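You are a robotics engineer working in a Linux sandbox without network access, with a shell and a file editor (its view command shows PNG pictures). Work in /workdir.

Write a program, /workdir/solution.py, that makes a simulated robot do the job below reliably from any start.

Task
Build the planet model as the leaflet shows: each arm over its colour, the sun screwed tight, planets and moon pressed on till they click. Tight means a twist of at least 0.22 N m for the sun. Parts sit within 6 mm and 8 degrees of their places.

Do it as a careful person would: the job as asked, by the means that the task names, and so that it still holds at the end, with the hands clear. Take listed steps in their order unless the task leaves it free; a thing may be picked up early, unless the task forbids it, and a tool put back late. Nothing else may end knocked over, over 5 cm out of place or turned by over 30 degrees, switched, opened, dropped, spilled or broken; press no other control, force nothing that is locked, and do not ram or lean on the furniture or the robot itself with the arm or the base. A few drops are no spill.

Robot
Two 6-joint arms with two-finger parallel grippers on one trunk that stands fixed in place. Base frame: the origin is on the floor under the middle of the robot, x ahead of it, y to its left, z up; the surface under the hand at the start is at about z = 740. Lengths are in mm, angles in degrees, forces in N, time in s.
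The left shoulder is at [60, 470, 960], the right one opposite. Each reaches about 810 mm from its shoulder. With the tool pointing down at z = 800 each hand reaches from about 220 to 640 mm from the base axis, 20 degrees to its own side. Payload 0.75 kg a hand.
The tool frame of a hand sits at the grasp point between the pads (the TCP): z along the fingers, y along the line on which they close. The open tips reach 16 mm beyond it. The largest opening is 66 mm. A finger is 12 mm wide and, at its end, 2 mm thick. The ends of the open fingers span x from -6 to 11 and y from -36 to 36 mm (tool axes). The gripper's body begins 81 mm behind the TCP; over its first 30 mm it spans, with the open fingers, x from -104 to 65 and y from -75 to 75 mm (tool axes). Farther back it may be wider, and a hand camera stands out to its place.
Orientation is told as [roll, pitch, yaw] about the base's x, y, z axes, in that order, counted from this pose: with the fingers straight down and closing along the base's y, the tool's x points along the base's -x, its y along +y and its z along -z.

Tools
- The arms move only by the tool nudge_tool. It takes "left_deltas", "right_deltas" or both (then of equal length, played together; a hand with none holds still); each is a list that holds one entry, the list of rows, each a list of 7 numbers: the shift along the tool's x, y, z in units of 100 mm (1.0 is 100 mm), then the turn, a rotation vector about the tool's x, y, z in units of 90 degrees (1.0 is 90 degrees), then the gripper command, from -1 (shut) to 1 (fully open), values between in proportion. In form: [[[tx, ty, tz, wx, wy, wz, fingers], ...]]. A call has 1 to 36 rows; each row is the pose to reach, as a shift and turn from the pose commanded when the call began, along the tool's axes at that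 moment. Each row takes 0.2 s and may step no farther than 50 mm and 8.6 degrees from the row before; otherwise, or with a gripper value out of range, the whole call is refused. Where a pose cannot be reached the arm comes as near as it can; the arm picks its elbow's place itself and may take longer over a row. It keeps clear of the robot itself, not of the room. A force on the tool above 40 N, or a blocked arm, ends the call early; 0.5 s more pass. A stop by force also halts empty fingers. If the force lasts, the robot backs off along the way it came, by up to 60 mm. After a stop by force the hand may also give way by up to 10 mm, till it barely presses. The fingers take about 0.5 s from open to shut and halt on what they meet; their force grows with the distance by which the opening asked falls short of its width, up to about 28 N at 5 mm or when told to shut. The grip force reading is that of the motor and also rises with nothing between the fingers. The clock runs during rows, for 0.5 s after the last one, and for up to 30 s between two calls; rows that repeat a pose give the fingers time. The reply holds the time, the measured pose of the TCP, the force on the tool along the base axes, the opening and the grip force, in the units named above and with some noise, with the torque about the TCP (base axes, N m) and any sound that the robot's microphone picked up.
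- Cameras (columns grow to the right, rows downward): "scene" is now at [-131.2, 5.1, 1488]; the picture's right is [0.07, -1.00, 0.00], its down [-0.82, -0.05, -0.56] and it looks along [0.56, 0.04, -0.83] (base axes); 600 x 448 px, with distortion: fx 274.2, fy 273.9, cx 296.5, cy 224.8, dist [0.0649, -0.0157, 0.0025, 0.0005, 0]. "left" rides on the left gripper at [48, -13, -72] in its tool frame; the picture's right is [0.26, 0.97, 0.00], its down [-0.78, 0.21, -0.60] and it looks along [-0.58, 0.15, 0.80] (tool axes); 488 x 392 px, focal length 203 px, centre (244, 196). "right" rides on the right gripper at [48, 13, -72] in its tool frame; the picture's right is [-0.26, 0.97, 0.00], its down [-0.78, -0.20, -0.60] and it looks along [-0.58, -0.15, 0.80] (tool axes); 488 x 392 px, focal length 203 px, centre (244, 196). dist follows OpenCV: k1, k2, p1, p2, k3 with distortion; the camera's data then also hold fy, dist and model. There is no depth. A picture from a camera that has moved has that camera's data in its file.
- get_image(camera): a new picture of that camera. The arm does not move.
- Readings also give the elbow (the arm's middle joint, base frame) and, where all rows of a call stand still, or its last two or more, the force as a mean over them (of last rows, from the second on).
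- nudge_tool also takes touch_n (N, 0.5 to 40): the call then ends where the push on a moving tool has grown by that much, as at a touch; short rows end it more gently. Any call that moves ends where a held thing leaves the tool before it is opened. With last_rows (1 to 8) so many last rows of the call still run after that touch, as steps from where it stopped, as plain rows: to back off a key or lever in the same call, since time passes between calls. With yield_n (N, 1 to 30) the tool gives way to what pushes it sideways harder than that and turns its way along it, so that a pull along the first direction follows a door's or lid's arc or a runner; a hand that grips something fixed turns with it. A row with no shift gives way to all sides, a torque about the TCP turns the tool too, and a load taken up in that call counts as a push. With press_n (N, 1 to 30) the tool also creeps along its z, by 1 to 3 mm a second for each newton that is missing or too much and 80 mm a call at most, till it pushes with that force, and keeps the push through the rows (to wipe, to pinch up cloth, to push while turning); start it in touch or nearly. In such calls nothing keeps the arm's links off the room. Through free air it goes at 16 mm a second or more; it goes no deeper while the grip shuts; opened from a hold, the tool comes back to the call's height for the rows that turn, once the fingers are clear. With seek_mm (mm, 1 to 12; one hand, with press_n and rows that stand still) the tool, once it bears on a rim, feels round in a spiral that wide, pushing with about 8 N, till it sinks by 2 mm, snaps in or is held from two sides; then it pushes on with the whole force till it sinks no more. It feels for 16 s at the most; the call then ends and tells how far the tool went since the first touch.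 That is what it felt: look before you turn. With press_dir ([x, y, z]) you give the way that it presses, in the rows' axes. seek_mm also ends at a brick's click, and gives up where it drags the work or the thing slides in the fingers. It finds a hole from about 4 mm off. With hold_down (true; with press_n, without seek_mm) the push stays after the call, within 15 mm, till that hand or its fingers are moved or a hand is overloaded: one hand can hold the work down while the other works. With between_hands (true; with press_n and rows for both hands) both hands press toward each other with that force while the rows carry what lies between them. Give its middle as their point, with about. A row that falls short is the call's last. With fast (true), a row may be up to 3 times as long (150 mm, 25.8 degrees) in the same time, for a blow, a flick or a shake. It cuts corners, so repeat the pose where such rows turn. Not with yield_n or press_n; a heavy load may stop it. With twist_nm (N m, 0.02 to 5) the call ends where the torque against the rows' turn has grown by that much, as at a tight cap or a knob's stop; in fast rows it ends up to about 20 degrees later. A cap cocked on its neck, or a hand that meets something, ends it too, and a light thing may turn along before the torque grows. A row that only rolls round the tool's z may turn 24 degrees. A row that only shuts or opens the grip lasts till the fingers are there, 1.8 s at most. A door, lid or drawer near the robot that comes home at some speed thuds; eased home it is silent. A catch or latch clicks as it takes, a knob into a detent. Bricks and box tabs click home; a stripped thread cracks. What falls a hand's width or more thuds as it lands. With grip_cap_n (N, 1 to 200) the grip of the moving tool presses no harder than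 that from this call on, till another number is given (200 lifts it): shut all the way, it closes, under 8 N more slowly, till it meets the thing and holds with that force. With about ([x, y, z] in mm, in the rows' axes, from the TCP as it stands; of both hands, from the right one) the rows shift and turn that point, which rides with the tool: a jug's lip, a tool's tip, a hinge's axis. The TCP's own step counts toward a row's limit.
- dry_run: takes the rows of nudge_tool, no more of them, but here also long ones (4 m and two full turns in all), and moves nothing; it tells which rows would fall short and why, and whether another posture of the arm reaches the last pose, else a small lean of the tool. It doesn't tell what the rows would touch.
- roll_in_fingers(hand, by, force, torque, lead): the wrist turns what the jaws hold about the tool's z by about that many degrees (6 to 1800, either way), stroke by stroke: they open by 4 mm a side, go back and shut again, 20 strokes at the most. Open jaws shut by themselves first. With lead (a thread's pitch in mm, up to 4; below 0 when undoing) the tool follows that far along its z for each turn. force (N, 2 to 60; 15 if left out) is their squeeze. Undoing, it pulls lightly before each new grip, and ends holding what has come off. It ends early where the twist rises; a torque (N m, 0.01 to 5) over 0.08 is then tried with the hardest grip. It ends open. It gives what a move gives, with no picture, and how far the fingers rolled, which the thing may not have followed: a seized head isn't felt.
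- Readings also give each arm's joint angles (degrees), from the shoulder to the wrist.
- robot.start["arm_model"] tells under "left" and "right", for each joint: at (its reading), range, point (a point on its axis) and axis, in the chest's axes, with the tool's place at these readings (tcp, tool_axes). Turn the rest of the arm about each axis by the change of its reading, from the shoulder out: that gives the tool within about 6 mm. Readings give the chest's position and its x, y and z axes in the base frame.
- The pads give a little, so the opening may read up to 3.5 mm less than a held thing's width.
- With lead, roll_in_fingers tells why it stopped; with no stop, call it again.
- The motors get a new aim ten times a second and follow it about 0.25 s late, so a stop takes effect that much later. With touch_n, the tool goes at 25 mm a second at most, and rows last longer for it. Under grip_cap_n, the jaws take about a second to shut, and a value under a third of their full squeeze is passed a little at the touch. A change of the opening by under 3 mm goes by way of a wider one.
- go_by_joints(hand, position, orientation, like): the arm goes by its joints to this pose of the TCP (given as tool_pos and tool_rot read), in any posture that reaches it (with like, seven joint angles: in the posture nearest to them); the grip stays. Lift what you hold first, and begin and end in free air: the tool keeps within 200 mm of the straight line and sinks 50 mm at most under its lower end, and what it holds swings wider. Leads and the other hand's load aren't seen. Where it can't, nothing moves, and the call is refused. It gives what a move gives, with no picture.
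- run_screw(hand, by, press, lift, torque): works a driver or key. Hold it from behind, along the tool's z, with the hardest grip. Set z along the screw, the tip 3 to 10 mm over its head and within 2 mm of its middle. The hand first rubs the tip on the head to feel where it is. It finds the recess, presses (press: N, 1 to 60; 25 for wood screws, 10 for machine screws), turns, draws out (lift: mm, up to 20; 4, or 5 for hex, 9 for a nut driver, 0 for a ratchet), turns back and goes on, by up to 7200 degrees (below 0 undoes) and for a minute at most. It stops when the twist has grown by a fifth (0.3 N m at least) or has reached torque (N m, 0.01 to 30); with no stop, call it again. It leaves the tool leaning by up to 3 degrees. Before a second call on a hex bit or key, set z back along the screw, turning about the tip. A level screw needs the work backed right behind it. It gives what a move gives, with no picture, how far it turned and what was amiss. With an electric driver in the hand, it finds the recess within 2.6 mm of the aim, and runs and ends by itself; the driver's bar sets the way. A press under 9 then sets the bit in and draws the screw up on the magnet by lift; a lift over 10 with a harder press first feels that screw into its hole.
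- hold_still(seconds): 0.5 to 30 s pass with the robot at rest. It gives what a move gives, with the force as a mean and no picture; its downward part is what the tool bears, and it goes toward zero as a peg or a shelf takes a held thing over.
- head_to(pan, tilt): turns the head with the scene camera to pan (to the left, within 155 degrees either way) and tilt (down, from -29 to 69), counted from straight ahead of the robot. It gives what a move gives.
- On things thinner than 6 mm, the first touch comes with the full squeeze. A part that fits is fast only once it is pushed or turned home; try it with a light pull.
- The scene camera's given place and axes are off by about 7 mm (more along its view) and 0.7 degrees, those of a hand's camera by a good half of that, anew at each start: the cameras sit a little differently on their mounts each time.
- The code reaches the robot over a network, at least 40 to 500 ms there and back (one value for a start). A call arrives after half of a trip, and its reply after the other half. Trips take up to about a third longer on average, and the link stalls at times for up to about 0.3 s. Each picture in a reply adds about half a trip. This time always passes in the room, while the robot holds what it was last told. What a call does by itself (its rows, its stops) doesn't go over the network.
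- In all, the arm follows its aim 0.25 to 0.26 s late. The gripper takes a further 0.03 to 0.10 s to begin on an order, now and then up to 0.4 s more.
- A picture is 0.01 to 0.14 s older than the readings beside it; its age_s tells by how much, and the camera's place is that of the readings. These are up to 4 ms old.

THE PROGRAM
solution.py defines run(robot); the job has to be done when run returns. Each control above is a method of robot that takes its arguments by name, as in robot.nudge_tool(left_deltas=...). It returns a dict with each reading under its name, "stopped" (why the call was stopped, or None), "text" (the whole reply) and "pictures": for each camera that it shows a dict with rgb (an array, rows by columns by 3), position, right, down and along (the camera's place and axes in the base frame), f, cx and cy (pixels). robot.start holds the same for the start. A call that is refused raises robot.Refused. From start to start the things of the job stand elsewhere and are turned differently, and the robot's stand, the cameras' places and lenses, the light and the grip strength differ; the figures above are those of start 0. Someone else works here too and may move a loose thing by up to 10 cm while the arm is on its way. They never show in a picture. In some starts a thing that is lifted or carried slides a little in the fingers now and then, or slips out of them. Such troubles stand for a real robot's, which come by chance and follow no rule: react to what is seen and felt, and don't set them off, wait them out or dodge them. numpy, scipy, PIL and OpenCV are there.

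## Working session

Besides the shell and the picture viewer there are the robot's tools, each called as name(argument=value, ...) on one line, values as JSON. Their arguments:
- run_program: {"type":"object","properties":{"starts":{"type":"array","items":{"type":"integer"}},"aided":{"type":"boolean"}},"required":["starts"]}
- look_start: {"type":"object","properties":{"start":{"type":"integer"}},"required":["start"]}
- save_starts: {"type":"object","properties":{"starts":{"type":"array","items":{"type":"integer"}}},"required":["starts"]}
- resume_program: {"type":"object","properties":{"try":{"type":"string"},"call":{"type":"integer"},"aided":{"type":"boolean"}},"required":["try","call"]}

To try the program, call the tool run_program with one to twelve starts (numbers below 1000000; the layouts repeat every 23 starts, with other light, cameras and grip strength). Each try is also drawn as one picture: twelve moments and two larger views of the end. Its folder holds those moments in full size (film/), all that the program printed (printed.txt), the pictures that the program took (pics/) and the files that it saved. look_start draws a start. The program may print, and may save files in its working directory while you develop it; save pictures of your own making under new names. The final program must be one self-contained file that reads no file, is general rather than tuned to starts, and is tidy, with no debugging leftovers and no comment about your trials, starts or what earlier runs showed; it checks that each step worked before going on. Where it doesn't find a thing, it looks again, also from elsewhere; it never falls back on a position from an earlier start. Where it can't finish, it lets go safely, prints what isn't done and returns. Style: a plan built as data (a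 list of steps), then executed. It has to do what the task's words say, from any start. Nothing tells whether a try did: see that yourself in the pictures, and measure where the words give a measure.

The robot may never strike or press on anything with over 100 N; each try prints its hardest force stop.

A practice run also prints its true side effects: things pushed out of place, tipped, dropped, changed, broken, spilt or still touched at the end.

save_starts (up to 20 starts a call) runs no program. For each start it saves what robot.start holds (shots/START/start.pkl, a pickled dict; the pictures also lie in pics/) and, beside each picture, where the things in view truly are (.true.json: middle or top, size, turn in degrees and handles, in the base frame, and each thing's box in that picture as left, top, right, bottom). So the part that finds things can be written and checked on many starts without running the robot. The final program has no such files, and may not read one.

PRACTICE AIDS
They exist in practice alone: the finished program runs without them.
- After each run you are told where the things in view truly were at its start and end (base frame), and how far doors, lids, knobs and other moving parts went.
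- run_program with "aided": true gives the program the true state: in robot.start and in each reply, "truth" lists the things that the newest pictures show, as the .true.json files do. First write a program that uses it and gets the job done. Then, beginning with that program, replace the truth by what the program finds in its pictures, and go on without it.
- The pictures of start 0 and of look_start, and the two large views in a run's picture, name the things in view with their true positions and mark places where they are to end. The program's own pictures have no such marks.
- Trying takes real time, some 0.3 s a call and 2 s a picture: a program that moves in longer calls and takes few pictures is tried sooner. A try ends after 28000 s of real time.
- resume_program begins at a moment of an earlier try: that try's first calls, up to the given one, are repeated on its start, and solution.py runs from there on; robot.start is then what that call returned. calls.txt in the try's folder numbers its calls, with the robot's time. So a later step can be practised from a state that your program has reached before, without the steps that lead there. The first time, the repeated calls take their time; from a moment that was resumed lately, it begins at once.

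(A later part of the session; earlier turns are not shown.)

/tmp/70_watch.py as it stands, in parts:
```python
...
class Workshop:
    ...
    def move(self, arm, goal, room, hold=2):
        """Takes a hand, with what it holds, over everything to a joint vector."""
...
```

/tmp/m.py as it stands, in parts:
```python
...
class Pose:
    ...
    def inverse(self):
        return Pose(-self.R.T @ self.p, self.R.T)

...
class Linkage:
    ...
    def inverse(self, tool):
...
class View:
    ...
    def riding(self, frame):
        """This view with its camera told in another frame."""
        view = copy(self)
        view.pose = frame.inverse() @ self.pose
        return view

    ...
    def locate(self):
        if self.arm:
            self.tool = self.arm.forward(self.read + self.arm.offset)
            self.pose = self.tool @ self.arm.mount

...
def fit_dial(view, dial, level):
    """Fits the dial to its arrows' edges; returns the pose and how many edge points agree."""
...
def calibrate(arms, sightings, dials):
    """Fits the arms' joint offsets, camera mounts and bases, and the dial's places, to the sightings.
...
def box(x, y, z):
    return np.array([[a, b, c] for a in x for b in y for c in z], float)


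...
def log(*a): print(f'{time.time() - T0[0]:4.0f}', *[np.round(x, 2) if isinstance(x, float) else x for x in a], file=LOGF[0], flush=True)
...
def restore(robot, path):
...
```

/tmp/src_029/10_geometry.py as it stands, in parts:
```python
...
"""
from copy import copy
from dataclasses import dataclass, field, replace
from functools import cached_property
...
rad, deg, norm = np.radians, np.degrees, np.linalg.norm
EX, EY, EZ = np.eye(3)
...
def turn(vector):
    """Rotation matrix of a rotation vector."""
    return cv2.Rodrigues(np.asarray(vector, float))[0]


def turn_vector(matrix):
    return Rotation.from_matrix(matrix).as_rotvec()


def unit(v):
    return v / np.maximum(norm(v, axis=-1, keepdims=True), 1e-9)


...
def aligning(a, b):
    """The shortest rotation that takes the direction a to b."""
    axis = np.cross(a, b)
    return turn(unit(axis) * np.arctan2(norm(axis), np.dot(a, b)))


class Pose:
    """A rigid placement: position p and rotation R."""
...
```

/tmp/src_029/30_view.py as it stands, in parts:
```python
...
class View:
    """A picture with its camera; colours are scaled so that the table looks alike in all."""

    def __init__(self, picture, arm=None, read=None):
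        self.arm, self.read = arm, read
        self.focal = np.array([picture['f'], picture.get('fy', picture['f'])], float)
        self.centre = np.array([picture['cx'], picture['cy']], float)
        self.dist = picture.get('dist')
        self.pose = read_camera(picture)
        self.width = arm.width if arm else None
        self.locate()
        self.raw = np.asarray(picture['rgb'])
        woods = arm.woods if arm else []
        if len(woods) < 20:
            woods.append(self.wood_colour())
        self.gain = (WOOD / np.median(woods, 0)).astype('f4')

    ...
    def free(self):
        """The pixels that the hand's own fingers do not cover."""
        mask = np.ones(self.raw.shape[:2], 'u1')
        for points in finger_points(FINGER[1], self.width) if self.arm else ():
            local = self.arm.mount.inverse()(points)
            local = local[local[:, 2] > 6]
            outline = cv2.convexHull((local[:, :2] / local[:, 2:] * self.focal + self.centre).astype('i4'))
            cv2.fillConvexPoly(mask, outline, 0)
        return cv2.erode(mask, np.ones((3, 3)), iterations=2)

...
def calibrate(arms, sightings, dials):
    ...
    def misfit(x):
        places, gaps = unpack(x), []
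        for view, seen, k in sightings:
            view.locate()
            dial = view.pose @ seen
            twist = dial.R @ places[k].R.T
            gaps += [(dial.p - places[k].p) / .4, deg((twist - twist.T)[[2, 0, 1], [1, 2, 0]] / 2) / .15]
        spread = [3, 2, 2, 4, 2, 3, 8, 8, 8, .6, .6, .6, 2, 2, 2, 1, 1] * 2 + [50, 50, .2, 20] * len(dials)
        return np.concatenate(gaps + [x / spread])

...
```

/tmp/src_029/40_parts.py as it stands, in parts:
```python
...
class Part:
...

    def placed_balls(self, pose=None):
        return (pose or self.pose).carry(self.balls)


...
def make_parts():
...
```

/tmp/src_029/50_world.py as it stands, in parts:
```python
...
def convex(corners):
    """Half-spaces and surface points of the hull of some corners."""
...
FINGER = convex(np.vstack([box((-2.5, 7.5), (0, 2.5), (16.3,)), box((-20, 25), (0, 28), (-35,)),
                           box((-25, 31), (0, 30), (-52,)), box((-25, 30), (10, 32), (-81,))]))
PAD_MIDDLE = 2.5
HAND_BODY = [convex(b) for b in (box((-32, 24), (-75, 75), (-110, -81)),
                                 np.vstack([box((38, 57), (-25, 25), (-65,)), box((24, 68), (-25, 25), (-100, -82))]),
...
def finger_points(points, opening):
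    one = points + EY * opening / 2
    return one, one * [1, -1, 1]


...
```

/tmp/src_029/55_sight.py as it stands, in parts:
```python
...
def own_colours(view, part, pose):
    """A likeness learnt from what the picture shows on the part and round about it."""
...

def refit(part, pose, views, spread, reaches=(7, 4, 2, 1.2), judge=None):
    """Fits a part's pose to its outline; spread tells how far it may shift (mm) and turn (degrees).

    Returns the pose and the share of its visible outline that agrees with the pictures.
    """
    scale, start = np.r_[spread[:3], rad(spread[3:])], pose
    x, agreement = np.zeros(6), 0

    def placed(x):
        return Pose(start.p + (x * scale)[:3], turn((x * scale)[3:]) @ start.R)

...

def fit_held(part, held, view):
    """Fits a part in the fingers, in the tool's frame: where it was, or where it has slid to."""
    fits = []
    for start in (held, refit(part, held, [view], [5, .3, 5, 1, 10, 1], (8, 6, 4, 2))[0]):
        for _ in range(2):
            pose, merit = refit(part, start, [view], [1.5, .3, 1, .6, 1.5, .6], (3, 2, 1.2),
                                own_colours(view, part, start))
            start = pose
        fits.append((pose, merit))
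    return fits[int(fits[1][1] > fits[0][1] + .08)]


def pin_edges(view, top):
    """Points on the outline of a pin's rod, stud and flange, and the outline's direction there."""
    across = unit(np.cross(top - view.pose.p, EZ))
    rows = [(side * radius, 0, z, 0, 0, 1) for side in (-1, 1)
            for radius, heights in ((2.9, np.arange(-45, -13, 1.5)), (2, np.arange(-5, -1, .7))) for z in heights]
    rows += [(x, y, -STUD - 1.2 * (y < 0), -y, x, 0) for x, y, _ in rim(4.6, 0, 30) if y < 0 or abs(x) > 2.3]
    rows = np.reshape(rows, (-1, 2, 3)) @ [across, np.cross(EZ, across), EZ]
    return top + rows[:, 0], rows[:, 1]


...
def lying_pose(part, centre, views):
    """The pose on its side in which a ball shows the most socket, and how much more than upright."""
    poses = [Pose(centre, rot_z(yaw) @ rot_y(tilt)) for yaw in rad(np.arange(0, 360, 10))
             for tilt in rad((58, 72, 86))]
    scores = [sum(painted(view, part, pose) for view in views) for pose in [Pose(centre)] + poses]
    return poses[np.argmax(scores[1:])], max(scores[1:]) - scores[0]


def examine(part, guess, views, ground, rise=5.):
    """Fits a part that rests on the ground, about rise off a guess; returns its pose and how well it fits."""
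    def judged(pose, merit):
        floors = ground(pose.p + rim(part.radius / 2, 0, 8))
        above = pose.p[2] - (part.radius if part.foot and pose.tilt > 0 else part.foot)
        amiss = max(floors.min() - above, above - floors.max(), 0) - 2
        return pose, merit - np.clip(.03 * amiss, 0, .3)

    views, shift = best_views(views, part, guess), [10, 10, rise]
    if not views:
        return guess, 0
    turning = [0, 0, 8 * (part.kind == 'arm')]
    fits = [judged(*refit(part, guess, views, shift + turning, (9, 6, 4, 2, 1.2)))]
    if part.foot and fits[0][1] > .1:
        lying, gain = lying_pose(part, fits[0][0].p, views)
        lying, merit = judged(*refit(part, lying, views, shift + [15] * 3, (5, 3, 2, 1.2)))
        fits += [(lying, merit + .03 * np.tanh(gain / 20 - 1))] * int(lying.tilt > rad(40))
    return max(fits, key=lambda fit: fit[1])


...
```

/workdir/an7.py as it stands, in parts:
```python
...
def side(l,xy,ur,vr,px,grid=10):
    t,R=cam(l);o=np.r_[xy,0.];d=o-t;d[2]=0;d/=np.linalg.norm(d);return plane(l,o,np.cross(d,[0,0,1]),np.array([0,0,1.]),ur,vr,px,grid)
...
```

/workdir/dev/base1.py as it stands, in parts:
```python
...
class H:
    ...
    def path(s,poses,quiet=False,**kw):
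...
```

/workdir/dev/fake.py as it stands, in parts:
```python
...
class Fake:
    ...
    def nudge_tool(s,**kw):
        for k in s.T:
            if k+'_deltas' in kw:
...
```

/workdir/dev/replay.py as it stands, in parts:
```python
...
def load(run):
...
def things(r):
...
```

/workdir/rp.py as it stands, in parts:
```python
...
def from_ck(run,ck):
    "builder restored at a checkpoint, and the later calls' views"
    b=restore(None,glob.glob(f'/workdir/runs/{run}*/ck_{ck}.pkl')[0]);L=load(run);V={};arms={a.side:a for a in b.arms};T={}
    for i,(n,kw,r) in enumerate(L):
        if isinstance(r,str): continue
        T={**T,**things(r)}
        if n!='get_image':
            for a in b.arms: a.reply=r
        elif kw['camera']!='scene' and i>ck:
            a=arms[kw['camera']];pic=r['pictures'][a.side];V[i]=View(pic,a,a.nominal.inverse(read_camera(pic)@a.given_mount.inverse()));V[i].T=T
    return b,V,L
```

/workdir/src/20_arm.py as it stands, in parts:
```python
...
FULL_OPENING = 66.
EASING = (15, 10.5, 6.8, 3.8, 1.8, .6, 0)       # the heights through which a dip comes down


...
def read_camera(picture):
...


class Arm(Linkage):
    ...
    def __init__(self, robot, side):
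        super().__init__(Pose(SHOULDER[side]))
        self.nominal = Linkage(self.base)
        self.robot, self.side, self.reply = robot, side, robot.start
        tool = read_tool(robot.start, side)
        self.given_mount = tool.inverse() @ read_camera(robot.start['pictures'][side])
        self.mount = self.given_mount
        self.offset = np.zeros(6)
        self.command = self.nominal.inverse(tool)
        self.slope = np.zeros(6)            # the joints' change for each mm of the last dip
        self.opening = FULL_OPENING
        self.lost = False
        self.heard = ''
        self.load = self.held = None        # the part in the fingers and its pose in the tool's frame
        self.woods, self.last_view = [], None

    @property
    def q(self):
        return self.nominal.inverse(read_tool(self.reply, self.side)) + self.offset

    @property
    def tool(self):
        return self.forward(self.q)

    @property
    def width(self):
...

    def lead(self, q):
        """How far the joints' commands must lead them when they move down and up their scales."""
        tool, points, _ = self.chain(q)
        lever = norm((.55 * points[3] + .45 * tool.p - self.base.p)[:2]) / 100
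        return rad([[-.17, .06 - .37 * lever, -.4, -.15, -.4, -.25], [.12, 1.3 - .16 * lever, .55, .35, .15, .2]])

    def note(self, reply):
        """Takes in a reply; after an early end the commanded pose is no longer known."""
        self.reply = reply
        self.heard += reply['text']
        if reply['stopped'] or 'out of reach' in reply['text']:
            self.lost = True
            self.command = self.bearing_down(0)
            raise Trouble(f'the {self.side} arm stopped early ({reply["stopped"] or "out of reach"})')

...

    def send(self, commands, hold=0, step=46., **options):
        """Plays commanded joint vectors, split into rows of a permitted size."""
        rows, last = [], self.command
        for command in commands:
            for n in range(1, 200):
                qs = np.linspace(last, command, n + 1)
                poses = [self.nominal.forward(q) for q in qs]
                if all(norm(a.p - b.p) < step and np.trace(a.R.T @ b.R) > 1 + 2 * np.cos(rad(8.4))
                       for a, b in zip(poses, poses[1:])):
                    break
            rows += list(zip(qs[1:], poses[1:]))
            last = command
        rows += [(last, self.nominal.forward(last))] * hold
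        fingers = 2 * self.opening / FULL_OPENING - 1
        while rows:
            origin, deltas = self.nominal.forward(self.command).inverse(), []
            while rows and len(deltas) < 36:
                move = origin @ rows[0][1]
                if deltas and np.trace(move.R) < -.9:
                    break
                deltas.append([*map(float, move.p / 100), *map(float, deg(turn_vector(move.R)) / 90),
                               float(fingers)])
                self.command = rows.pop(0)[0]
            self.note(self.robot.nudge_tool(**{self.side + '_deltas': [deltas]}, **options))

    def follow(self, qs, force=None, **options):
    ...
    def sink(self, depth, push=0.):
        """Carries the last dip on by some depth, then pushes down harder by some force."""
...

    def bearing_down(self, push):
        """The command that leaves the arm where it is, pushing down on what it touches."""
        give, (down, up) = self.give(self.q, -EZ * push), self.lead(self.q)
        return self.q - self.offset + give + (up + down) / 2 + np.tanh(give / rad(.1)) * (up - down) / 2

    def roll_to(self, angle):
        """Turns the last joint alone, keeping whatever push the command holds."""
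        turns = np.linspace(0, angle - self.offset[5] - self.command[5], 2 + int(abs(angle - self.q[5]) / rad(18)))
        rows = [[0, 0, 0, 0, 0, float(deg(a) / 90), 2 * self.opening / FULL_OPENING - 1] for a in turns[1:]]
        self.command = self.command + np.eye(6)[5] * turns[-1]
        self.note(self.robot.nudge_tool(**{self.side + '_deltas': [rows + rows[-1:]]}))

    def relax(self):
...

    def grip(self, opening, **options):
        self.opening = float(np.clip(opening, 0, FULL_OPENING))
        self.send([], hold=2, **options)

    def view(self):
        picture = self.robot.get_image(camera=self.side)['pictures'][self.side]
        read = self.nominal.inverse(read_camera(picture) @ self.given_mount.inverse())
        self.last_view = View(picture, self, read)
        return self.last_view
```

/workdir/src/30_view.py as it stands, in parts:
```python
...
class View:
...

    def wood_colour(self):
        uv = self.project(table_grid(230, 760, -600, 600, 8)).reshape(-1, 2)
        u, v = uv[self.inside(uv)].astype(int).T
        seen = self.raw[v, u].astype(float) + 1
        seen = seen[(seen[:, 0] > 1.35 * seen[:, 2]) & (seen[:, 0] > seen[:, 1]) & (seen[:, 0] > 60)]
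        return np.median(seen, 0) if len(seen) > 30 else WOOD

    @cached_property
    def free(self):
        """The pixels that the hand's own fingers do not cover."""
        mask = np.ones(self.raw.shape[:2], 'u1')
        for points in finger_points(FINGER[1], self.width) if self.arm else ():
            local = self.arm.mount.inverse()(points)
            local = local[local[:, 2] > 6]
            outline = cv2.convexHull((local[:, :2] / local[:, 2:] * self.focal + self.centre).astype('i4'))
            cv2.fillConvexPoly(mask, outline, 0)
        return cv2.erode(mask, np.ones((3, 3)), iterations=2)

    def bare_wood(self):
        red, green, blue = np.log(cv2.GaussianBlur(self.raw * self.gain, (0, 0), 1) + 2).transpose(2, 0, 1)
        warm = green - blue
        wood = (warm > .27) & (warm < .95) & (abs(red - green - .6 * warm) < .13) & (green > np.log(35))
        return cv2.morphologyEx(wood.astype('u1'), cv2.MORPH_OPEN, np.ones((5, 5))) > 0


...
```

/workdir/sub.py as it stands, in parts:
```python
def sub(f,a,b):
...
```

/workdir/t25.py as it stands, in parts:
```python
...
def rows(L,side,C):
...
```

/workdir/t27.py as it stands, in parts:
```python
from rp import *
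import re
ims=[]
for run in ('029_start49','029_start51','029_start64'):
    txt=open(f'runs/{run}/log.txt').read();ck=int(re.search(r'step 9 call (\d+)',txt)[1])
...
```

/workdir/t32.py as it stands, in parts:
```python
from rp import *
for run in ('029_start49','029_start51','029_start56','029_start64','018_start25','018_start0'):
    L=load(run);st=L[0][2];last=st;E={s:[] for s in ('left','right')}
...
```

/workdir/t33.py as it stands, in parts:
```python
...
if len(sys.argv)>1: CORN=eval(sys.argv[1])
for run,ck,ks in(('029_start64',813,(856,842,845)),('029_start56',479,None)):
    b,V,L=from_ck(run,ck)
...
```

```bash
cd /workdir && cp /tmp/src_029/70_shop.py src/70_shop.py && python3 - <<'E'
from sub import sub
sub('src/70_shop.py','EASING = (15, 10.5, 6.8, 3.8, 1.8, .6, 0)\n','')
s=open('src/20_arm.py').read()
a=s.index('    @property\n    def balls');b=s.index('    def lead')
s=s[:a]+s[b:]
open('src/20_arm.py','w').write(s)
sub('src/20_arm.py','''        read = self.nominal.inverse(read_camera(picture) @ self.given_mount.inverse())
        self.last_view = View(picture, self, read)
''','''        self.last_view = View(picture, self)
''')
sub('src/30_view.py','''    def __init__(self, picture, arm=None, read=None):
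        self.arm, self.read = arm, read
''','''    def __init__(self, picture, arm=None):
        self.arm, self.read = arm, arm and arm.q - arm.offset
''')
sub('src/30_view.py','.6, .6, .6, 2, 2, 2, 1, 1]','.6, .6, .6, 3, 3, 3, 1, 1]')
sub('src/30_view.py','finger_points(FINGER[1], self.width)','finger_points(FINGER_OUTLINE, self.width)')
sub('src/50_world.py','PAD_MIDDLE = 2.5\n','''FINGER_OUTLINE = convex(np.vstack([box((-2.5, 7.5), (0, 2.5), (16.3,)), box((-9, 11), (0,), (-14,)),
                                   box((-16, 13), (0,), (-45,)), box((-20, 25), (16, 28), (-35,)),
                                   box((-25, 31), (16, 30), (-52,)), box((-25, 30), (16, 32), (-81,))]))[1]
PAD_MIDDLE = 2.5
''')
sub('rp.py',"View(pic,a,a.nominal.inverse(read_camera(pic)@a.given_mount.inverse()))","View(pic,a)")
sub('ds.py',"View(pic,a,a.nominal.inverse(read_camera(pic)@a.given_mount.inverse()))","View(pic,a)")
E
rm -f v/cal_*.pkl; cat dev/replay.py; python3 - <<'E'
import sys;sys.path[:0]=['/tmp','/workdir/dev']
from replay import *
for run in ['029_start51','029_start56','029_start64']:
    L=load(run)
    for i,(n,kw,r) in enumerate(L):
        if not isinstance(r,str) and r.get('heard'): print(run,i,repr(r['heard']))
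print([k for k in L[-1][2]])
E
for s in 49 51 56 64; do echo == $s; python3 tl.py 029_start$s | head -6; done
```

```text
import pickle,cv2,numpy as np,glob
def unpack(r):
    if isinstance(r,dict) and r.get('pictures'):
        r['pictures']={k:dict(v,rgb=cv2.imdecode(np.frombuffer(v['rgb'],'u1'),1)) for k,v in r['pictures'].items()}
    return r
def load(run):
    f=open(glob.glob(f'/workdir/runs/{run}*/rec.pkl')[0],'rb');L=[]
    while True:
        try: n,kw,r=pickle.load(f);L.append((n,kw,unpack(r)))
        except (EOFError,pickle.UnpicklingError): return L
class End(BaseException): pass
class Replay:
    class Refused(Exception): pass
    def __init__(s,run,stop=None):
        s.L=load(run);s.start=s.L[0][2];s.n=0;s.stop=stop or len(s.L)-1;s.last=s.start
    def __getattr__(s,name):
        def call(**kw):
            if s.n>=s.stop: raise End()
            s.n+=1;n,k,r=s.L[s.n]
            if n!=name: print('diverged',s.n,n,name);raise End()
            if isinstance(r,str): raise s.Refused(r)
            s.last=r;return r
        return call
def things(r):
    T=r.get('truth') or {};T=T['things'] if isinstance(T,dict) and T else T
    return {t['name']+('' if t['name']!='parts board' else 'LR'[t['centre'][1]<0]):t for t in T}
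029_start51 796 'snap'
029_start56 503 'snap'
029_start56 529 'snap'
029_start56 530 'pop'
029_start56 560 'snap'
029_start56 637 'snap'
029_start56 676 'thud'
029_start56 802 'thud'
029_start64 835 'snap'
029_start64 874 'thud'
['stopped', 'text', 'clock', 'left_tool_pos', 'left_tool_rot', 'left_ft_force', 'left_torque', 'left_gripper_width', 'left_grasp_force', 'left_joint angles', 'left_elbow', 'right_tool_pos', 'right_tool_rot', 'right_ft_force', 'right_torque', 'right_gripper_width', 'right_grasp_force', 'right_joint angles', 'right_elbow', "left joints allow a turn about the tool's z of", 'chest position', 'chest axes', 'head pan, tilt', 'truth', 'pictures']
== 49
81 -> 82 168.2 star dial [450.  23. 802.] [330.  -5. 802.] yaw 68.0 tilt 0
133 -> 134 294.7 yellow arm [512. 369. 799.] [513. 367. 812.] yaw -1.0 tilt 1
134 -> 135 296.5 yellow arm [513. 367. 812.] [511. 366. 847.] yaw -1.0 tilt 1
136 -> 137 301.7 yellow arm [511. 366. 847.] [283.  54. 942.] yaw 129.0 tilt 1
138 -> 139 304.5 yellow arm [283.  54. 942.] [280.  57. 909.] yaw 128.0 tilt 4
139 -> 140 306.9 yellow arm [280.  57. 909.] [280.  57. 902.] yaw 129.0 tilt 4
== 51
84 -> 85 180.6 red planet [381.  -4. 752.] [382.  -3. 767.] yaw -94.0 tilt 1
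85 -> 86 182.4 red planet [382.  -3. 767.] [383.  -2. 802.] yaw -94.0 tilt 1
87 -> 88 184.7 red planet [383.  -2. 802.] [369. 127. 802.] yaw -112.0 tilt 0
89 -> 90 186.2 red planet [369. 127. 802.] [370. 128. 775.] yaw -112.0 tilt 0
90 -> 91 188.6 red planet [370. 128. 775.] [371. 128. 762.] yaw -112.0 tilt 0
91 -> 92 191.5 red planet [371. 128. 762.] [372. 128. 752.] yaw -112.0 tilt 0
== 56
82 -> 83 171.2 orange arm [362. -44. 785.] [363. -44. 797.] yaw -83.0 tilt 0
83 -> 84 173.0 orange arm [363. -44. 797.] [363. -42. 830.] yaw -83.0 tilt 1
85 -> 86 176.1 orange arm [363. -42. 830.] [ 349. -215.  832.] yaw -137.0 tilt 0
87 -> 88 177.8 orange arm [ 349. -215.  832.] [ 351. -213.  806.] yaw -137.0 tilt 0
88 -> 89 180.3 orange arm [ 351. -213.  806.] [ 350. -212.  794.] yaw -138.0 tilt 0
89 -> 90 183.2 orange arm [ 350. -212.  794.] [ 352. -213.  785.] yaw -137.0 tilt 0
== 64
85 -> 86 167.5 orange planet [396. -61. 764.] [396. -61. 775.] yaw -94.0 tilt 2
86 -> 87 169.3 orange planet [396. -61. 775.] [396. -60. 811.] yaw -93.0 tilt 1
88 -> 89 172.7 orange planet [396. -60. 811.] [317. 159. 815.] yaw -54.0 tilt 2
90 -> 91 174.1 orange planet [317. 159. 815.] [318. 160. 788.] yaw -54.0 tilt 2
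91 -> 92 176.5 orange planet [318. 160. 788.] [318. 160. 773.] yaw -54.0 tilt 2
92 -> 93 179.3 orange planet [318. 160. 773.] [319. 159. 764.] yaw -54.0 tilt 2Traceback (most recent call last):
  File "/workdir/tl.py", line 9, in <module>
    if k in last and (np.linalg.norm(c-last[k][1])>3 or abs(t.get('tilt',0)-last[k][2])>6): print(last[k][0],'->',i,r.get("clock"),k,last[k][1],c,'yaw',t['yaw'],'tilt',t.get('tilt',0))
                                                                                            ~~~~~^^^^^^^^^^^^^^^^^^^^^^^^^^^^^^^^^^^^^^^^^^^^^^^^^^^^^^^^^^^^^^^^^^^^^^^^^^^^^^^^^^^^^^^
BrokenPipeError: [Errno 32] Broken pipe
Traceback (most recent call last):
  File "/workdir/tl.py", line 9, in <module>
    if k in last and (np.linalg.norm(c-last[k][1])>3 or abs(t.get('tilt',0)-last[k][2])>6): print(last[k][0],'->',i,r.get("clock"),k,last[k][1],c,'yaw',t['yaw'],'tilt',t.get('tilt',0))
                                                                                            ~~~~~^^^^^^^^^^^^^^^^^^^^^^^^^^^^^^^^^^^^^^^^^^^^^^^^^^^^^^^^^^^^^^^^^^^^^^^^^^^^^^^^^^^^^^^
BrokenPipeError: [Errno 32] Broken pipe
Traceback (most recent call last):
  File "/workdir/tl.py", line 9, in <module>
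    if k in last and (np.linalg.norm(c-last[k][1])>3 or abs(t.get('tilt',0)-last[k][2])>6): print(last[k][0],'->',i,r.get("clock"),k,last[k][1],c,'yaw',t['yaw'],'tilt',t.get('tilt',0))
                                                                                            ~~~~~^^^^^^^^^^^^^^^^^^^^^^^^^^^^^^^^^^^^^^^^^^^^^^^^^^^^^^^^^^^^^^^^^^^^^^^^^^^^^^^^^^^^^^^
BrokenPipeError: [Errno 32] Broken pipe
```

```bash
cd /workdir && for s in 51 56; do echo == $s; grep -v "   dip\|twist\|stroke" runs/029_start$s/log.txt | cut -c1-170 | sed -n '/step 10 call/,$p' | head -60; done
```

```text
== 51
2520 CHECKPOINT step 10 call 776
2520 plan green planet right 1.6 [ 43.  32. 107.   4.  35. -19.] [54. 26. 85. -0. 62.  6.] lean 8
2529   seen [-0.4 -0.2  0. ] [-76.    0.1] 0.67 [err [ 0.1  1.1 -1.2] tilt 0]
2535   grip 18.1 [ 2.3 -0.   8.3]
2541   held [ 0.  -0.2 -0.1] [ 0.3  0.5 -0. ] 0.55 [err [ 0.6 -0.4 -1.9] tilt 1] mine 0
2546   held [-0.  -0.1  0. ] [ 0.1 -0.1 -0. ] 0.55 [err [ 0.7 -0.2 -0.9] tilt 1] mine 0
2546   dial 78 [-1.3 -0.6  0. ] 0.59
2549   held [-0.2 -0.   0.2] [-0.  -0.3 -0. ] 0.55 [err [ 2.1  1.  -1.2] tilt 1] mine 0
2549   dial 77 [0.  0.3 0. ] 0.05
2549   pin [ 0.1 -1.2  0.2] 0.27 [yaw -0.4]
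2561    peck [0. 0.] [ 0.3 -0.2 -5.6] [0.5 0.3 1.7] False [err [ 1.5  0.  -2.1] tilt 0] mine 0
2563    push 3 [ 0.4 -1.  -1.1] [ 0.2 -0.6  0.7] 18.1 [err [ 1.5  0.2 -1.6] tilt 0] mine 1
2565    push 6 [ 0.4 -0.8 -2.2] [3.3 4.6 5.9] 18.1 [err [ 1.6 -0.6 -1.7] tilt 0] mine 1
2573   after [-0.2  0.3 -1.9] [ 0.  0. -0.] 0.65 [err [1.2 0.2 0.5] tilt 0]
2573 CHECKPOINT step 11 call 801
2573 plan grey planet right 7.1 [  45.   30.  140. -124.   37.  -12.] [ 76.  48.  56. -46.  78.  98.] lean 45
2584   seen [ 0.1 -0.3  0.1] [-99.1  89.9] 0.73 [err [-2.  -0.3 -0. ] tilt 78]
2590   grip 13.2 [ 2.2 -0.1 12.6]
2596   held [ 2.1 -0.1  0. ] [ 0.1  0.1 -0. ] 0.61 [err [-1.2  0.7  1. ] tilt 78] mine 89
2608   held [-0.2 -0.   0. ] [-0.  -0.2  0. ] 0.61 [err [-1.   1.  -0.7] tilt 12] mine 0
2608   dial 0 [ 4.  -2.  -0.1] -20.0
2611   held [ 0.1 -0.   0.1] [-0.  -0.2  0. ] 0.61 [err [-0.8  0.4 -1.2] tilt 12] mine 1
2611   dial 0 [ 2.   0.  -0.1] -20.0
2611   pin [ 0.4 -1.9  0.2] 0.42 [yaw 0.6]
2628    peck [0. 0.] [ 0.1  0.1 -2. ] [-0.5 -2.6  7.4] False [err [-0.9  0.4 -1. ] tilt 11] mine 1
2631   held [ 0.  -0.1 -0. ] [ 0.  -0.1 -0. ] 0.61 [err [-0.9 -0.  -1.1] tilt 11] mine 0
2640    peck [0. 0.] [-0.6  0.8 -2.2] [-1.5  1.1  7.1] False [err [-0.6  0.2 -1.2] tilt 11] mine 0
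2643   held [-0.  -0.   0.1] [-0.  -0.2  0. ] 0.61 [err [-0.8  0.8 -1.3] tilt 10] mine 0
2656    peck [ 0.5 -0.5] [ 0.2  1.3 -2.4] [-1.7  3.6  9.9] False [err [-0.3  0.2 -1.4] tilt 10] mine 1
2660   held [ 0.1 -0.   0.1] [ 0.  -0.1 -0. ] 0.59 [err [-1.2  0.8 -1.9] tilt 10] mine 0
2670    peck [-0.5  0.8] [-1.1 -0.3 -7. ] [-0.7 -0.1  1.8] False [err [-0.7  0.8 -1.1] tilt 9] mine 0
2674    push 3 [-1.6  0.6 -1.7] [-1.4 -7.9  4.6] 13.2 [err [-0.7  1.  -0.8] tilt 9] mine 1
2676    push 6 [-1.7  0.8 -1.9] [-2.2 -6.4  9.9] 13.2 [err [-0.7  0.2 -1. ] tilt 9] mine 1
2682    push 0 [-0.7  2.6  2.6] [-1.2 -6.2 -0.7] 12.9 [err [-1.7  1.   1.5] tilt 9] mine 0
2686    push 5 [-1.1  2.3  0.5] [0.9 1.1 6.3] 12.9 [err [-1.2  0.6  1.4] tilt 9] mine 1
2689    push 8 [-1.1  2.3  0.4] [-0.7 -6.4 10.2] 12.9 [err [-1.2  0.7  1.3] tilt 9] mine 1
2698    push 0 [-0.3  4.2  5.8] [-1.2 -1.5  0.7] 0.0 [err [-4.4  2.6  6. ] tilt 24] mine 1
2701    push 6 [-1.7  4.8  5.1] [-2.2 -2.6  7.3] 0.0 [err [-4.8  3.1  5.2] tilt 21] mine 1
2705    push 10 [-6.4  7.   3.3] [-4.2 -3.8 11.7] 0.0 [err [-7.5  4.4  4.3] tilt 18] mine 1
2711    push 0 [-4.6  9.5  9.3] [-0.8 -1.6 -0.7] 0.1 [err [-4.7  9.9  8.2] tilt 0] mine 0
2713    push 12 [-10.3   5.9 -18.3] [-2.2 -8.1 -0.3] 0.1 [err [-11.4   6.3 -19.5] tilt 0] mine 4
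2713 TROUBLE the grey planet does not snap on call 850
2805 TROUBLE the grey planet is not to be found call 900
2868 missed orange planet [err [ 4.   0.1 -1.1] tilt 0]
2879 TROUBLE the grey planet is not to be found call 938
2892 missed orange planet [err [ 4.   0.1 -1.1] tilt 0]
2902 found orange planet [ 481.3 -436.5  765.8] [0. 0.] 0.72 [err [ 3.7 -0.2 -2.2] tilt 0]
2968 TROUBLE the grey planet is not to be found call 988
2978 real 2978 {'nudge_tool': 2679, 'head_to': 2, 'get_image': 227} calls 993
== 56
1486 CHECKPOINT step 10 call 479
1486 plan green planet right 2.5 [ 34.  15. 142. -29.  32. 135.] [56. 19. 98. -2. 49.  4.] lean 15
1500   seen [-0.4 -1.  -1.2] [0. 0.] 0.88 [err [-3.1 -0.6 -1.4] tilt 0]
1504   grip 17.9 [1.8 0.  8.8]
1509   held [-1.   0.1  0.2] [-0.   0.1  0. ] 0.59 [err [-3.1 -1.7 -1.2] tilt 1] mine 1
1516   held [-0.1  0.   0.2] [ 0.1  0.3 -0. ] 0.59 [err [ 0.1  1.3 -1.2] tilt 0] mine 1
1516   dial 79 [ 0.1 -0.8  0. ] -0.05
1520   held [-0.1  0.   0.1] [ 0.1 -0.  -0. ] 0.59 [err [ 0.2  2.  -1.3] tilt 0] mine 0
1520   dial 88 [ 0.  -0.1  0. ] -0.07
1520   pin [-0.1 -0.5  0. ] 0.31 [yaw 0.2]
1536    peck [0. 0.] [ 0.   1.5 -4.3] [1.2 3.5 2.8] False [err [-0.2  2.  -1.2] tilt 0] mine 0
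1539    push 3 [-0.6  1.3  1.8] [2.8 4.6 2.7] 17.9 [err [-0.8  1.8 -1.1] tilt 0] mine 0
1543    push 6 [-1.   0.8 -1. ] [3.9 5.3 3.9] 17.9 [err [-0.2  2.3 -1.9] tilt 3] mine 0
1552    push 0 [-1.3  1.1 -0.9] [ 0.2  1.1 -0.1] 18.1 [err [-1.6  0.6 -1.8] tilt 3] mine 0
1556    push 5 [-1.8  0.7 -1.9] [3.8 5.4 7. ] 18.1 [err [-1.   0.2 -0.8] tilt 3] mine 1
1566   after [ 0.3 -0.3 -0.9] [-0. -0. -0.] 0.7 [err [-0.2  0.5  0.1] tilt 0]
1566 CHECKPOINT step 11 call 508
1566 plan grey planet right 1.4 [30. 50. 70. -6. 46. 19.] [ 60.  37.  66.   9.  65. -40.] lean 15
1577   seen [-1.3 -0.6 -0.2] [0. 0.] 0.79 [err [-2.2 -1.2 -0.4] tilt 0]
1585   grip 13.1 [ 3.  -0.2 11.5]
1592   held [-0.5  0.2  0.2] [-0.2  0.2  0. ] 0.48 [err [-1.3 -0.9 -2. ] tilt 1] mine 2
1600   held [-0.  0.  0.] [ 0.   0.3 -0. ] 0.5 [err [-1.8  2.1 -0.5] tilt 1] mine 1
1600   dial 0 [ 96.  -74.   -0.2] 30.0
1604   held [-0.1  0.  -0. ] [ 0.   0.2 -0. ] 0.5 [err [-1.6  1.4 -0.7] tilt 1] mine 0
1604   dial 0 [ 90.  -74.   -0.2] 30.0
1604   pin [-0.6 -1.3  0. ] 0.28 [yaw 0.3]
1626    peck [0. 0.] [-0.4  0.9 -5.2] [0.  4.1 2.1] False [err [-1.7  1.5 -0.2] tilt 0] mine 0
1630    push 3 [-0.5  0.6  0.1] [1.4 6.3 2.5] 13.1 [err [-1.7  1.2 -0.9] tilt 0] mine 0
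1634    push 6 [-0.5  0.7 -0.8] [-0.6  2.2  8.9] 13.1 [err [-0.8  1.3 -0.8] tilt 1] mine 0
1644   after [ 0.7  0.  -0. ] [-0. -0.  0.] 0.6 [err [-0.3  0.6 -1. ] tilt 0]
1644 CHECKPOINT step 12 call 534
1644 plan white moon right 3.8 [ 38.  62.  48. -17.  86. -46.] [ 85.  37.  82. -42.  95. 132.] lean 52
1655   seen [-1.   0.1 -0.8] [92.7 70.3] 0.85 [err [-1.3  2.2  2.1] tilt 82]
1665   grip 11.0 [ 2.1  0.1 14.3]
1670   held [-1.3 -0.  -0.4] [ 0.   0.1 -0. ] 0.57 [err [-3.2  4.4 -1.9] tilt 84] mine 70
1679   held [ 0.5 -0.1 -0.2] [ 0.1  0.2 -0.1] 0.45 [err [-0.6  0.2  0.6] tilt 14] mine 0
1679   dial 0 [-124.  -100.    -0.2] 15.0
1683   held [ 0.   0.1 -0.1] [-0.   0.1  0. ] 0.55 [err [-0.7  1.   1.2] tilt 13] mine 0
1683   dial 0 [-130.   -74.    -0.2] 15.0
1683   pin [ 0.3 -0.2  0. ] 0.4 [yaw -0.1]
1703    peck [0. 0.] [ 0.2 -1.1 -5.9] [ 0.6 -1.3  2.8] False [err [-0.6  0.6  0.9] tilt 13] mine 1
1706    push 3 [ 0.5 -1.5  1. ] [-0.6  2.4  6.4] 11.0 [err [-0.3  0.4  0.7] tilt 13] mine 1
1710    push 6 [ 0.8 -1.7  0.8] [-1.2  4.   9.7] 11.0 [err [-1.   0.2  0.5] tilt 12] mine 1
1719    push 0 [ 0.8 -1.5  1.4] [-1.8  0.8  0.1] 11.1 [err [ 1.  -0.6 -0. ] tilt 0] mine 1
1722    push 5 [ 0.5 -1.6 -0.1] [-1.2  3.6  8.8] 11.1 [err [ 0.7 -0.7 -0.5] tilt 0] mine 1
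1733   after [-0.  -0.  -0.3] [-0.  0. -0.] 0.7 [err [ 0.2  0.9 -0.4] tilt 0]
1733 CHECKPOINT step 13 call 565
1733 plan blue planet right 1.3 [ 21.  64.  42.   4.  52. -11.] [ 70.  13. 109. -19.  41.  45.] lean 23
1746   seen [ 0.1  0.4 -1. ] [0. 0.] 0.78 [err [-1.5 -2.4 -1.6] tilt 0]
1759   grip 19.1 [ 2.9 -0.2  9. ]
1765   held [0.1 0.1 0. ] [-0.1  0.4  0.1] 0.59 [err [-1.4 -1.  -2.5] tilt 1] mine 1
1775   held [0.1 0.1 0.5] [-0.1 -0.1  0. ] 0.67 [err [-0.4  2.4 -0.5] tilt 0] mine 0
1775   dial 77 [-0.1 -0.2  0. ] 0.14
1778   held [-0.1 -0.1  0. ] [ 0.1 -0.  -0. ] 0.59 [err [-0.3  2.4 -1.2] tilt 1] mine 1
1778   dial 71 [-0.2 -0.3  0. ] -0.01
1778   pin [-1.8 -0.7 -0.2] 0.29 [yaw 0.2]
1791    peck [0. 0.] [ 0.6  1.5 -2.6] [1.  3.3 3.8] False [err [ 1.   3.  -0.6] tilt 0] mine 0
1796   held [-0.1 -0.1  0. ] [ 0.1 -0.3 -0. ] 0.53 [err [ 0.1  3.  -1.1] tilt 0] mine 0
1807    peck [0. 0.] [ 0.4  1.4 -3.2] [2.6 6.6 3.3] False [err [ 0.8  1.9 -1.2] tilt 1] mine 0
1812    push 3 [0.2 1.5 3.2] [2.  4.1 2.8] 19.1 [err [ 0.7  1.9 -0.8] tilt 1] mine 0
```

```bash
cd /workdir && for s in 49 51 56 64; do tail -1 runs/029_start$s/log.txt; stat -c '%w %y' runs/029_start$s/log.txt; grep -A1 "peck" runs/029_start$s/log.txt | grep -B1 stroke | cut -c1-150;  done; grep "stroke" runs/029_start56/log.txt | cut -c1-150
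```

```text
2005 real 2005 {'nudge_tool': 1782, 'head_to': 2, 'get_image': 164} calls 643
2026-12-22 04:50:22.856117398 +0000 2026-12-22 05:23:48.120213262 +0000
2978 real 2978 {'nudge_tool': 2679, 'head_to': 2, 'get_image': 227} calls 993
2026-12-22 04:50:23.448117426 +0000 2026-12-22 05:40:01.676259804 +0000
2029    peck [1.  0.8] [ 3.  -0.1 -4. ] [ 2.6  3.  14.6] False [err [ 4.1  0.7 -0. ] tilt 0] mine 1
2045   stroke 240 0.05 [ 0.7  2.1 12.1] 50.0 [err [ 0.  0. -5.] tilt 0]
2385 real 2385 {'nudge_tool': 2138, 'head_to': 2, 'get_image': 179} calls 839
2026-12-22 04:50:24.716117487 +0000 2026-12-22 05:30:09.892231513 +0000
 943    peck [ 0.5 -0.5] [-1.  -0.1 -3.2] [-1.4  0.9 15.4] False 
 960   stroke 239 0.02 [-1.2 -0.5  9.2] 50.3 
2936 real 2936 {'nudge_tool': 2682, 'head_to': 2, 'get_image': 185} calls 928
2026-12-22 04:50:22.852117397 +0000 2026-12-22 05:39:18.921538058 +0000
2188    peck [1.5 1.2] [ 0.7  1.9 -4.9] [ 3.1  7.6 15.4] False [err [ 2.2  3.2 -0.9] tilt 0] mine 0
2203   stroke 240 0.08 [-1.2  4.6  9.6] 50.4 [err [ 0.  0. -5.] tilt 0]
 960   stroke 239 0.02 [-1.2 -0.5  9.2] 50.3 
 997   stroke 478 0.04 [-1.3  0.3 13.5] 50.3 
1034   stroke 718 0.04 [-1.5  0.5 12.8] 50.4 
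1074   stroke 957 0.03 [-2.1  1.3  8.3] 50.1 
1116   stroke 1197 0.0 [-1.6  0.  10. ] 50.4 
1155   stroke 1436 0.0 [-1.6  0.5  7. ] 50.2 
1239   stroke 1675 0.02 [-1.5 -0.4  4. ] 50.1 
1333   stroke 1915 0.05 [-2.   0.5  5.4] 50.2 
1434   stroke 2154 0.02 [-1.1 -0.6  6.2] 50.4 
1475   stroke 2205 0.46 [ 0.3 -1.5  7.4] 50.4 
```

```bash
cd /workdir && python3 - <<'E'
from sub import sub
# arm: sounds, refused calls
sub('src/20_arm.py',"        self.heard = ''\n","        self.snapped = False                # whether the last sound was of something snapping on\n")
sub('src/20_arm.py',"        self.heard += reply['text']\n","""        for word in re.findall('snap|pop', reply.get('heard') or ''):
            self.snapped = word == 'snap'
""")
sub('src/10_geometry.py','from copy import copy\n','import re\nfrom copy import copy\n')
sub('src/20_arm.py',"""                self.command = rows.pop(0)[0]
            self.note(self.robot.nudge_tool(**{self.side + '_deltas': [deltas]}, **options))
""","""                last = rows.pop(0)[0]
            self.play(deltas, last)
""")
sub('src/20_arm.py','''    def note(self, reply):
        """Takes in a reply; after an early end the commanded pose is no longer known."""
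        self.reply = reply
''','''    def play(self, rows, command):
        """Plays rows that end at a command; after an early end the command is no longer known."""
        reply = self.robot.nudge_tool(**{self.side + '_deltas': [[[*map(float, row), self.fingers] for row in rows]]})
        self.reply, self.command = reply, command
''')
sub('src/20_arm.py',"""                deltas.append([*map(float, move.p / 100), *map(float, deg(turn_vector(move.R)) / 90),
                               float(fingers)])
""","""                deltas.append([*move.p / 100, *deg(turn_vector(move.R)) / 90])
""")
sub('src/20_arm.py',"        fingers = 2 * self.opening / FULL_OPENING - 1\n","")
sub('src/20_arm.py',"step=46., **options):","step=46.):")
sub('src/20_arm.py',"""        rows = [[0, 0, 0, 0, 0, float(deg(a) / 90), 2 * self.opening / FULL_OPENING - 1] for a in turns[1:]]
        self.command = self.command + np.eye(6)[5] * turns[-1]
        self.note(self.robot.nudge_tool(**{self.side + '_deltas': [rows + rows[-1:]]}))
""","""        rows = [[0, 0, 0, 0, 0, deg(a) / 90] for a in turns[1:]]
        self.play(rows + rows[-1:], self.command + np.eye(6)[5] * turns[-1])
""")
sub('src/20_arm.py','''    @property
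    def force(self):''','''    @property
    def fingers(self):
        return float(2 * self.opening / FULL_OPENING - 1)

    @property
    def force(self):''')
sub('src/20_arm.py',"""    def grip(self, opening, **options):
        self.opening = float(np.clip(opening, 0, FULL_OPENING))
        self.send([], hold=2, **options)
""","""    def grip(self, opening):
        self.opening = np.clip(opening, 0, FULL_OPENING)
        self.send([], hold=2)
""")
sub('src/20_arm.py','''    def bearing_down(self, push):''','''    def lower(self, height, push):
        """Carries the last dip on till the tool is down at a height or bears harder by some force."""
        idle = self.force[2]
        for _ in range(int((self.tool.p[2] - height + 8) / 2.5)):
            self.sink(np.clip(self.tool.p[2] - height + .5, 1.2, 2.5))
            log('     lower', self.tool.p[2] - height, self.force, self.snapped)
            if self.tool.p[2] < height + .3 or self.force[2] - idle > push or self.snapped:
                break

    def bearing_down(self, push):''')

# resting tilts
sub('src/40_parts.py','''    def placed_balls(self''','''    @cached_property
    def rests(self):
        """(tilt, height of the middle) for each way in which a ball with a socket lies on its side."""
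        tilts = rad(np.arange(30, 150))
        down = np.array([np.sin(tilts), 0 * tilts, -np.cos(tilts)])
        heights = np.maximum((np.vstack(self.solids[1:]) @ down).max(0), self.radius)
        falls = np.diff(heights - np.cos(tilts)) < 0
        return [(tilts[k], heights[k]) for k in 1 + np.flatnonzero(falls[:-1] & ~falls[1:])]

    def placed_balls(self''')
sub('src/55_sight.py','''             for tilt in rad((58, 72, 86))]''','''             for tilt, _ in part.rests]''')
sub('src/55_sight.py','shift + [15] * 3, (5, 3, 2, 1.2))','shift + [1.5, 1.5, 15], (5, 3, 2, 1.2))')
sub('src/55_sight.py','''        fits += [(lying, merit + .03 * np.tanh(gain / 20 - 1))] * int(lying.tilt > rad(40))''','''        fits.append((lying, merit + .03 * np.tanh(gain / 20 - 1)))''')
sub('src/55_sight.py','''reaches=(7, 4, 2, 1.2), judge=None):
    """Fits a part's pose to its outline; spread tells how far it may shift (mm) and turn (degrees).
''','''reaches=(7, 4, 2, 1.2), judge=None, axes=np.eye(3)):
    """Fits a part's pose to its outline; spread tells how far it may shift along the axes, and turn.
''')
sub('src/55_sight.py','Pose(start.p + (x * scale)[:3], turn','Pose(start.p + axes @ (x * scale)[:3], turn')
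s=open('src/55_sight.py').read()
a=s.index('def fit_held');b=s.index('def pin_edges')
s=s[:a]+'''def fit_held(part, held, view, doubt):
    """Fits a part in the fingers, in the tool's frame: where it was, or where it has slid to.

    It may be turned by about doubt degrees.  One picture tells little of how far away it is.
    """
    view, fall = view.riding(view.tool), aligning(EZ, unit(view.tool.R[2] * [-1, 0, -1]))
    fits, ray = [], aligning(EZ, unit(held.p - view.pose.p))
    for pose in (held, refit(part, held, [view], [2, .5, 5, doubt, 10, doubt], (8, 6, 4, 2), None, fall)[0]):
        for _ in range(2):
            pose, merit = refit(part, pose, [view], [1.5, .8, .25, doubt, 1 + doubt, doubt], (3, 2, 1.2),
                                own_colours(view, part, pose), ray)
        fits.append((pose, merit))
    return fits[int(fits[1][1] > fits[0][1] + .08)]


'''+s[b:]
open('src/55_sight.py','w').write(s)
E
cat > recal.py <<'E'
# recalibrates a recorded run with the present code
from rp import *
import re,os
def recal(run):
    d=glob.glob(f'/workdir/runs/{run}*')[0];ck=[int(x) for x in re.findall(r'CHECKPOINT step \d+ call (\d+)',open(d+'/log.txt').read())]
    b0=restore(None,f'{d}/ck_{ck[0]}.pkl');b,V,L=from_ck(run,0) if 0 else (None,None,None)
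    b=restore(None,f'{d}/ck_{ck[2]}.pkl');L=load(run);V={};arms={a.side:a for a in b.arms};T={};last=None
    for i,(n,kw,r) in enumerate(L):
        if isinstance(r,str): continue
        T={**T,**things(r)}
        if n!='get_image':
            for a in b.arms: a.reply=r
        elif kw['camera']!='scene':
            a=arms[kw['camera']];V[i]=View(r['pictures'][a.side],a);V[i].T=T;V[i].fresh=things(r)
    f=f'/workdir/v/recal_{run}.pkl'
    if not os.path.exists(f):
        S=[];early=[i for i in V if i<=ck[0]];late=[i for i in V if i<=ck[2]][-14:]
        for k,(I,dial) in enumerate(((early[:9]+early[17:26],b0.dial),(late,b.dial))):
            for i in I:
                v=V[i];e,c=fit_dial(v,dial,False)
                if c>100: S.append((v,v.pose.inverse()@e,k))
        places,g=calibrate(b.arms,S,[b0.dial,b.dial])
        print(run,len(S),g.std(0)*[.4,.4,.4,.15,.15,.15],places[1].p-b.dial.p,[a.base.p-a.nominal.base.p for a in b.arms])
        pickle.dump(([(a.offset,a.mount.p,a.mount.R,a.base.p,a.base.R) for a in b.arms],places[1].p,places[1].R),open(f,'wb'))
    A,p,R=pickle.load(open(f,'rb'));b.dial=Pose(p,R)
    for a,(o,mp,mR,bp,bR) in zip(b.arms,A): a.offset=o;a.mount=Pose(mp,mR);a.base=Pose(bp,bR)
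    for v in V.values(): v.locate()
    return b,V,L,ck
if __name__=='__main__':
    for n,p in make_parts().items():
        if p.foot: print(n,[(round(deg(t)),round(h,1)) for t,h in p.rests])
    for s in (49,51,56,64): recal(f'029_start{s}')
E
./build.sh && python3 recal.py
```

```text
sun [(64, np.float64(25.3))]
yellow planet [(56, np.float64(17.7)), (90, np.float64(19.8)), (121, np.float64(17.0))]
orange planet [(55, np.float64(20.0))]
red planet [(76, np.float64(8.5))]
blue planet [(70, np.float64(10.5))]
green planet [(72, np.float64(10.0))]
grey planet [(79, np.float64(7.5))]
white moon [(82, np.float64(6.5))]
029_start49 32 [0.18 0.21 0.2  0.18 0.15 0.05] [-0.13 -1.14 -0.01] [array([-0.02,  3.01, -0.34]), array([ 0.02, -3.  , -0.22])]
029_start51 32 [0.34 0.27 0.26 0.15 0.16 0.06] [1.   0.84 0.08] [array([0.01, 2.05, 0.58]), array([-0.02, -2.06,  1.59])]
029_start56 31 [0.28 0.21 0.25 0.15 0.14 0.08] [-1.4  -0.69  0.1 ] [array([-0.1 ,  3.2 ,  0.23]), array([ 0.11, -3.19,  0.66])]
029_start64 32 [0.18 0.15 0.2  0.11 0.11 0.05] [0.07 0.79 0.08] [array([ 0.06, -0.68, -0.02]), array([-0.06,  0.67, -0.1 ])]
```

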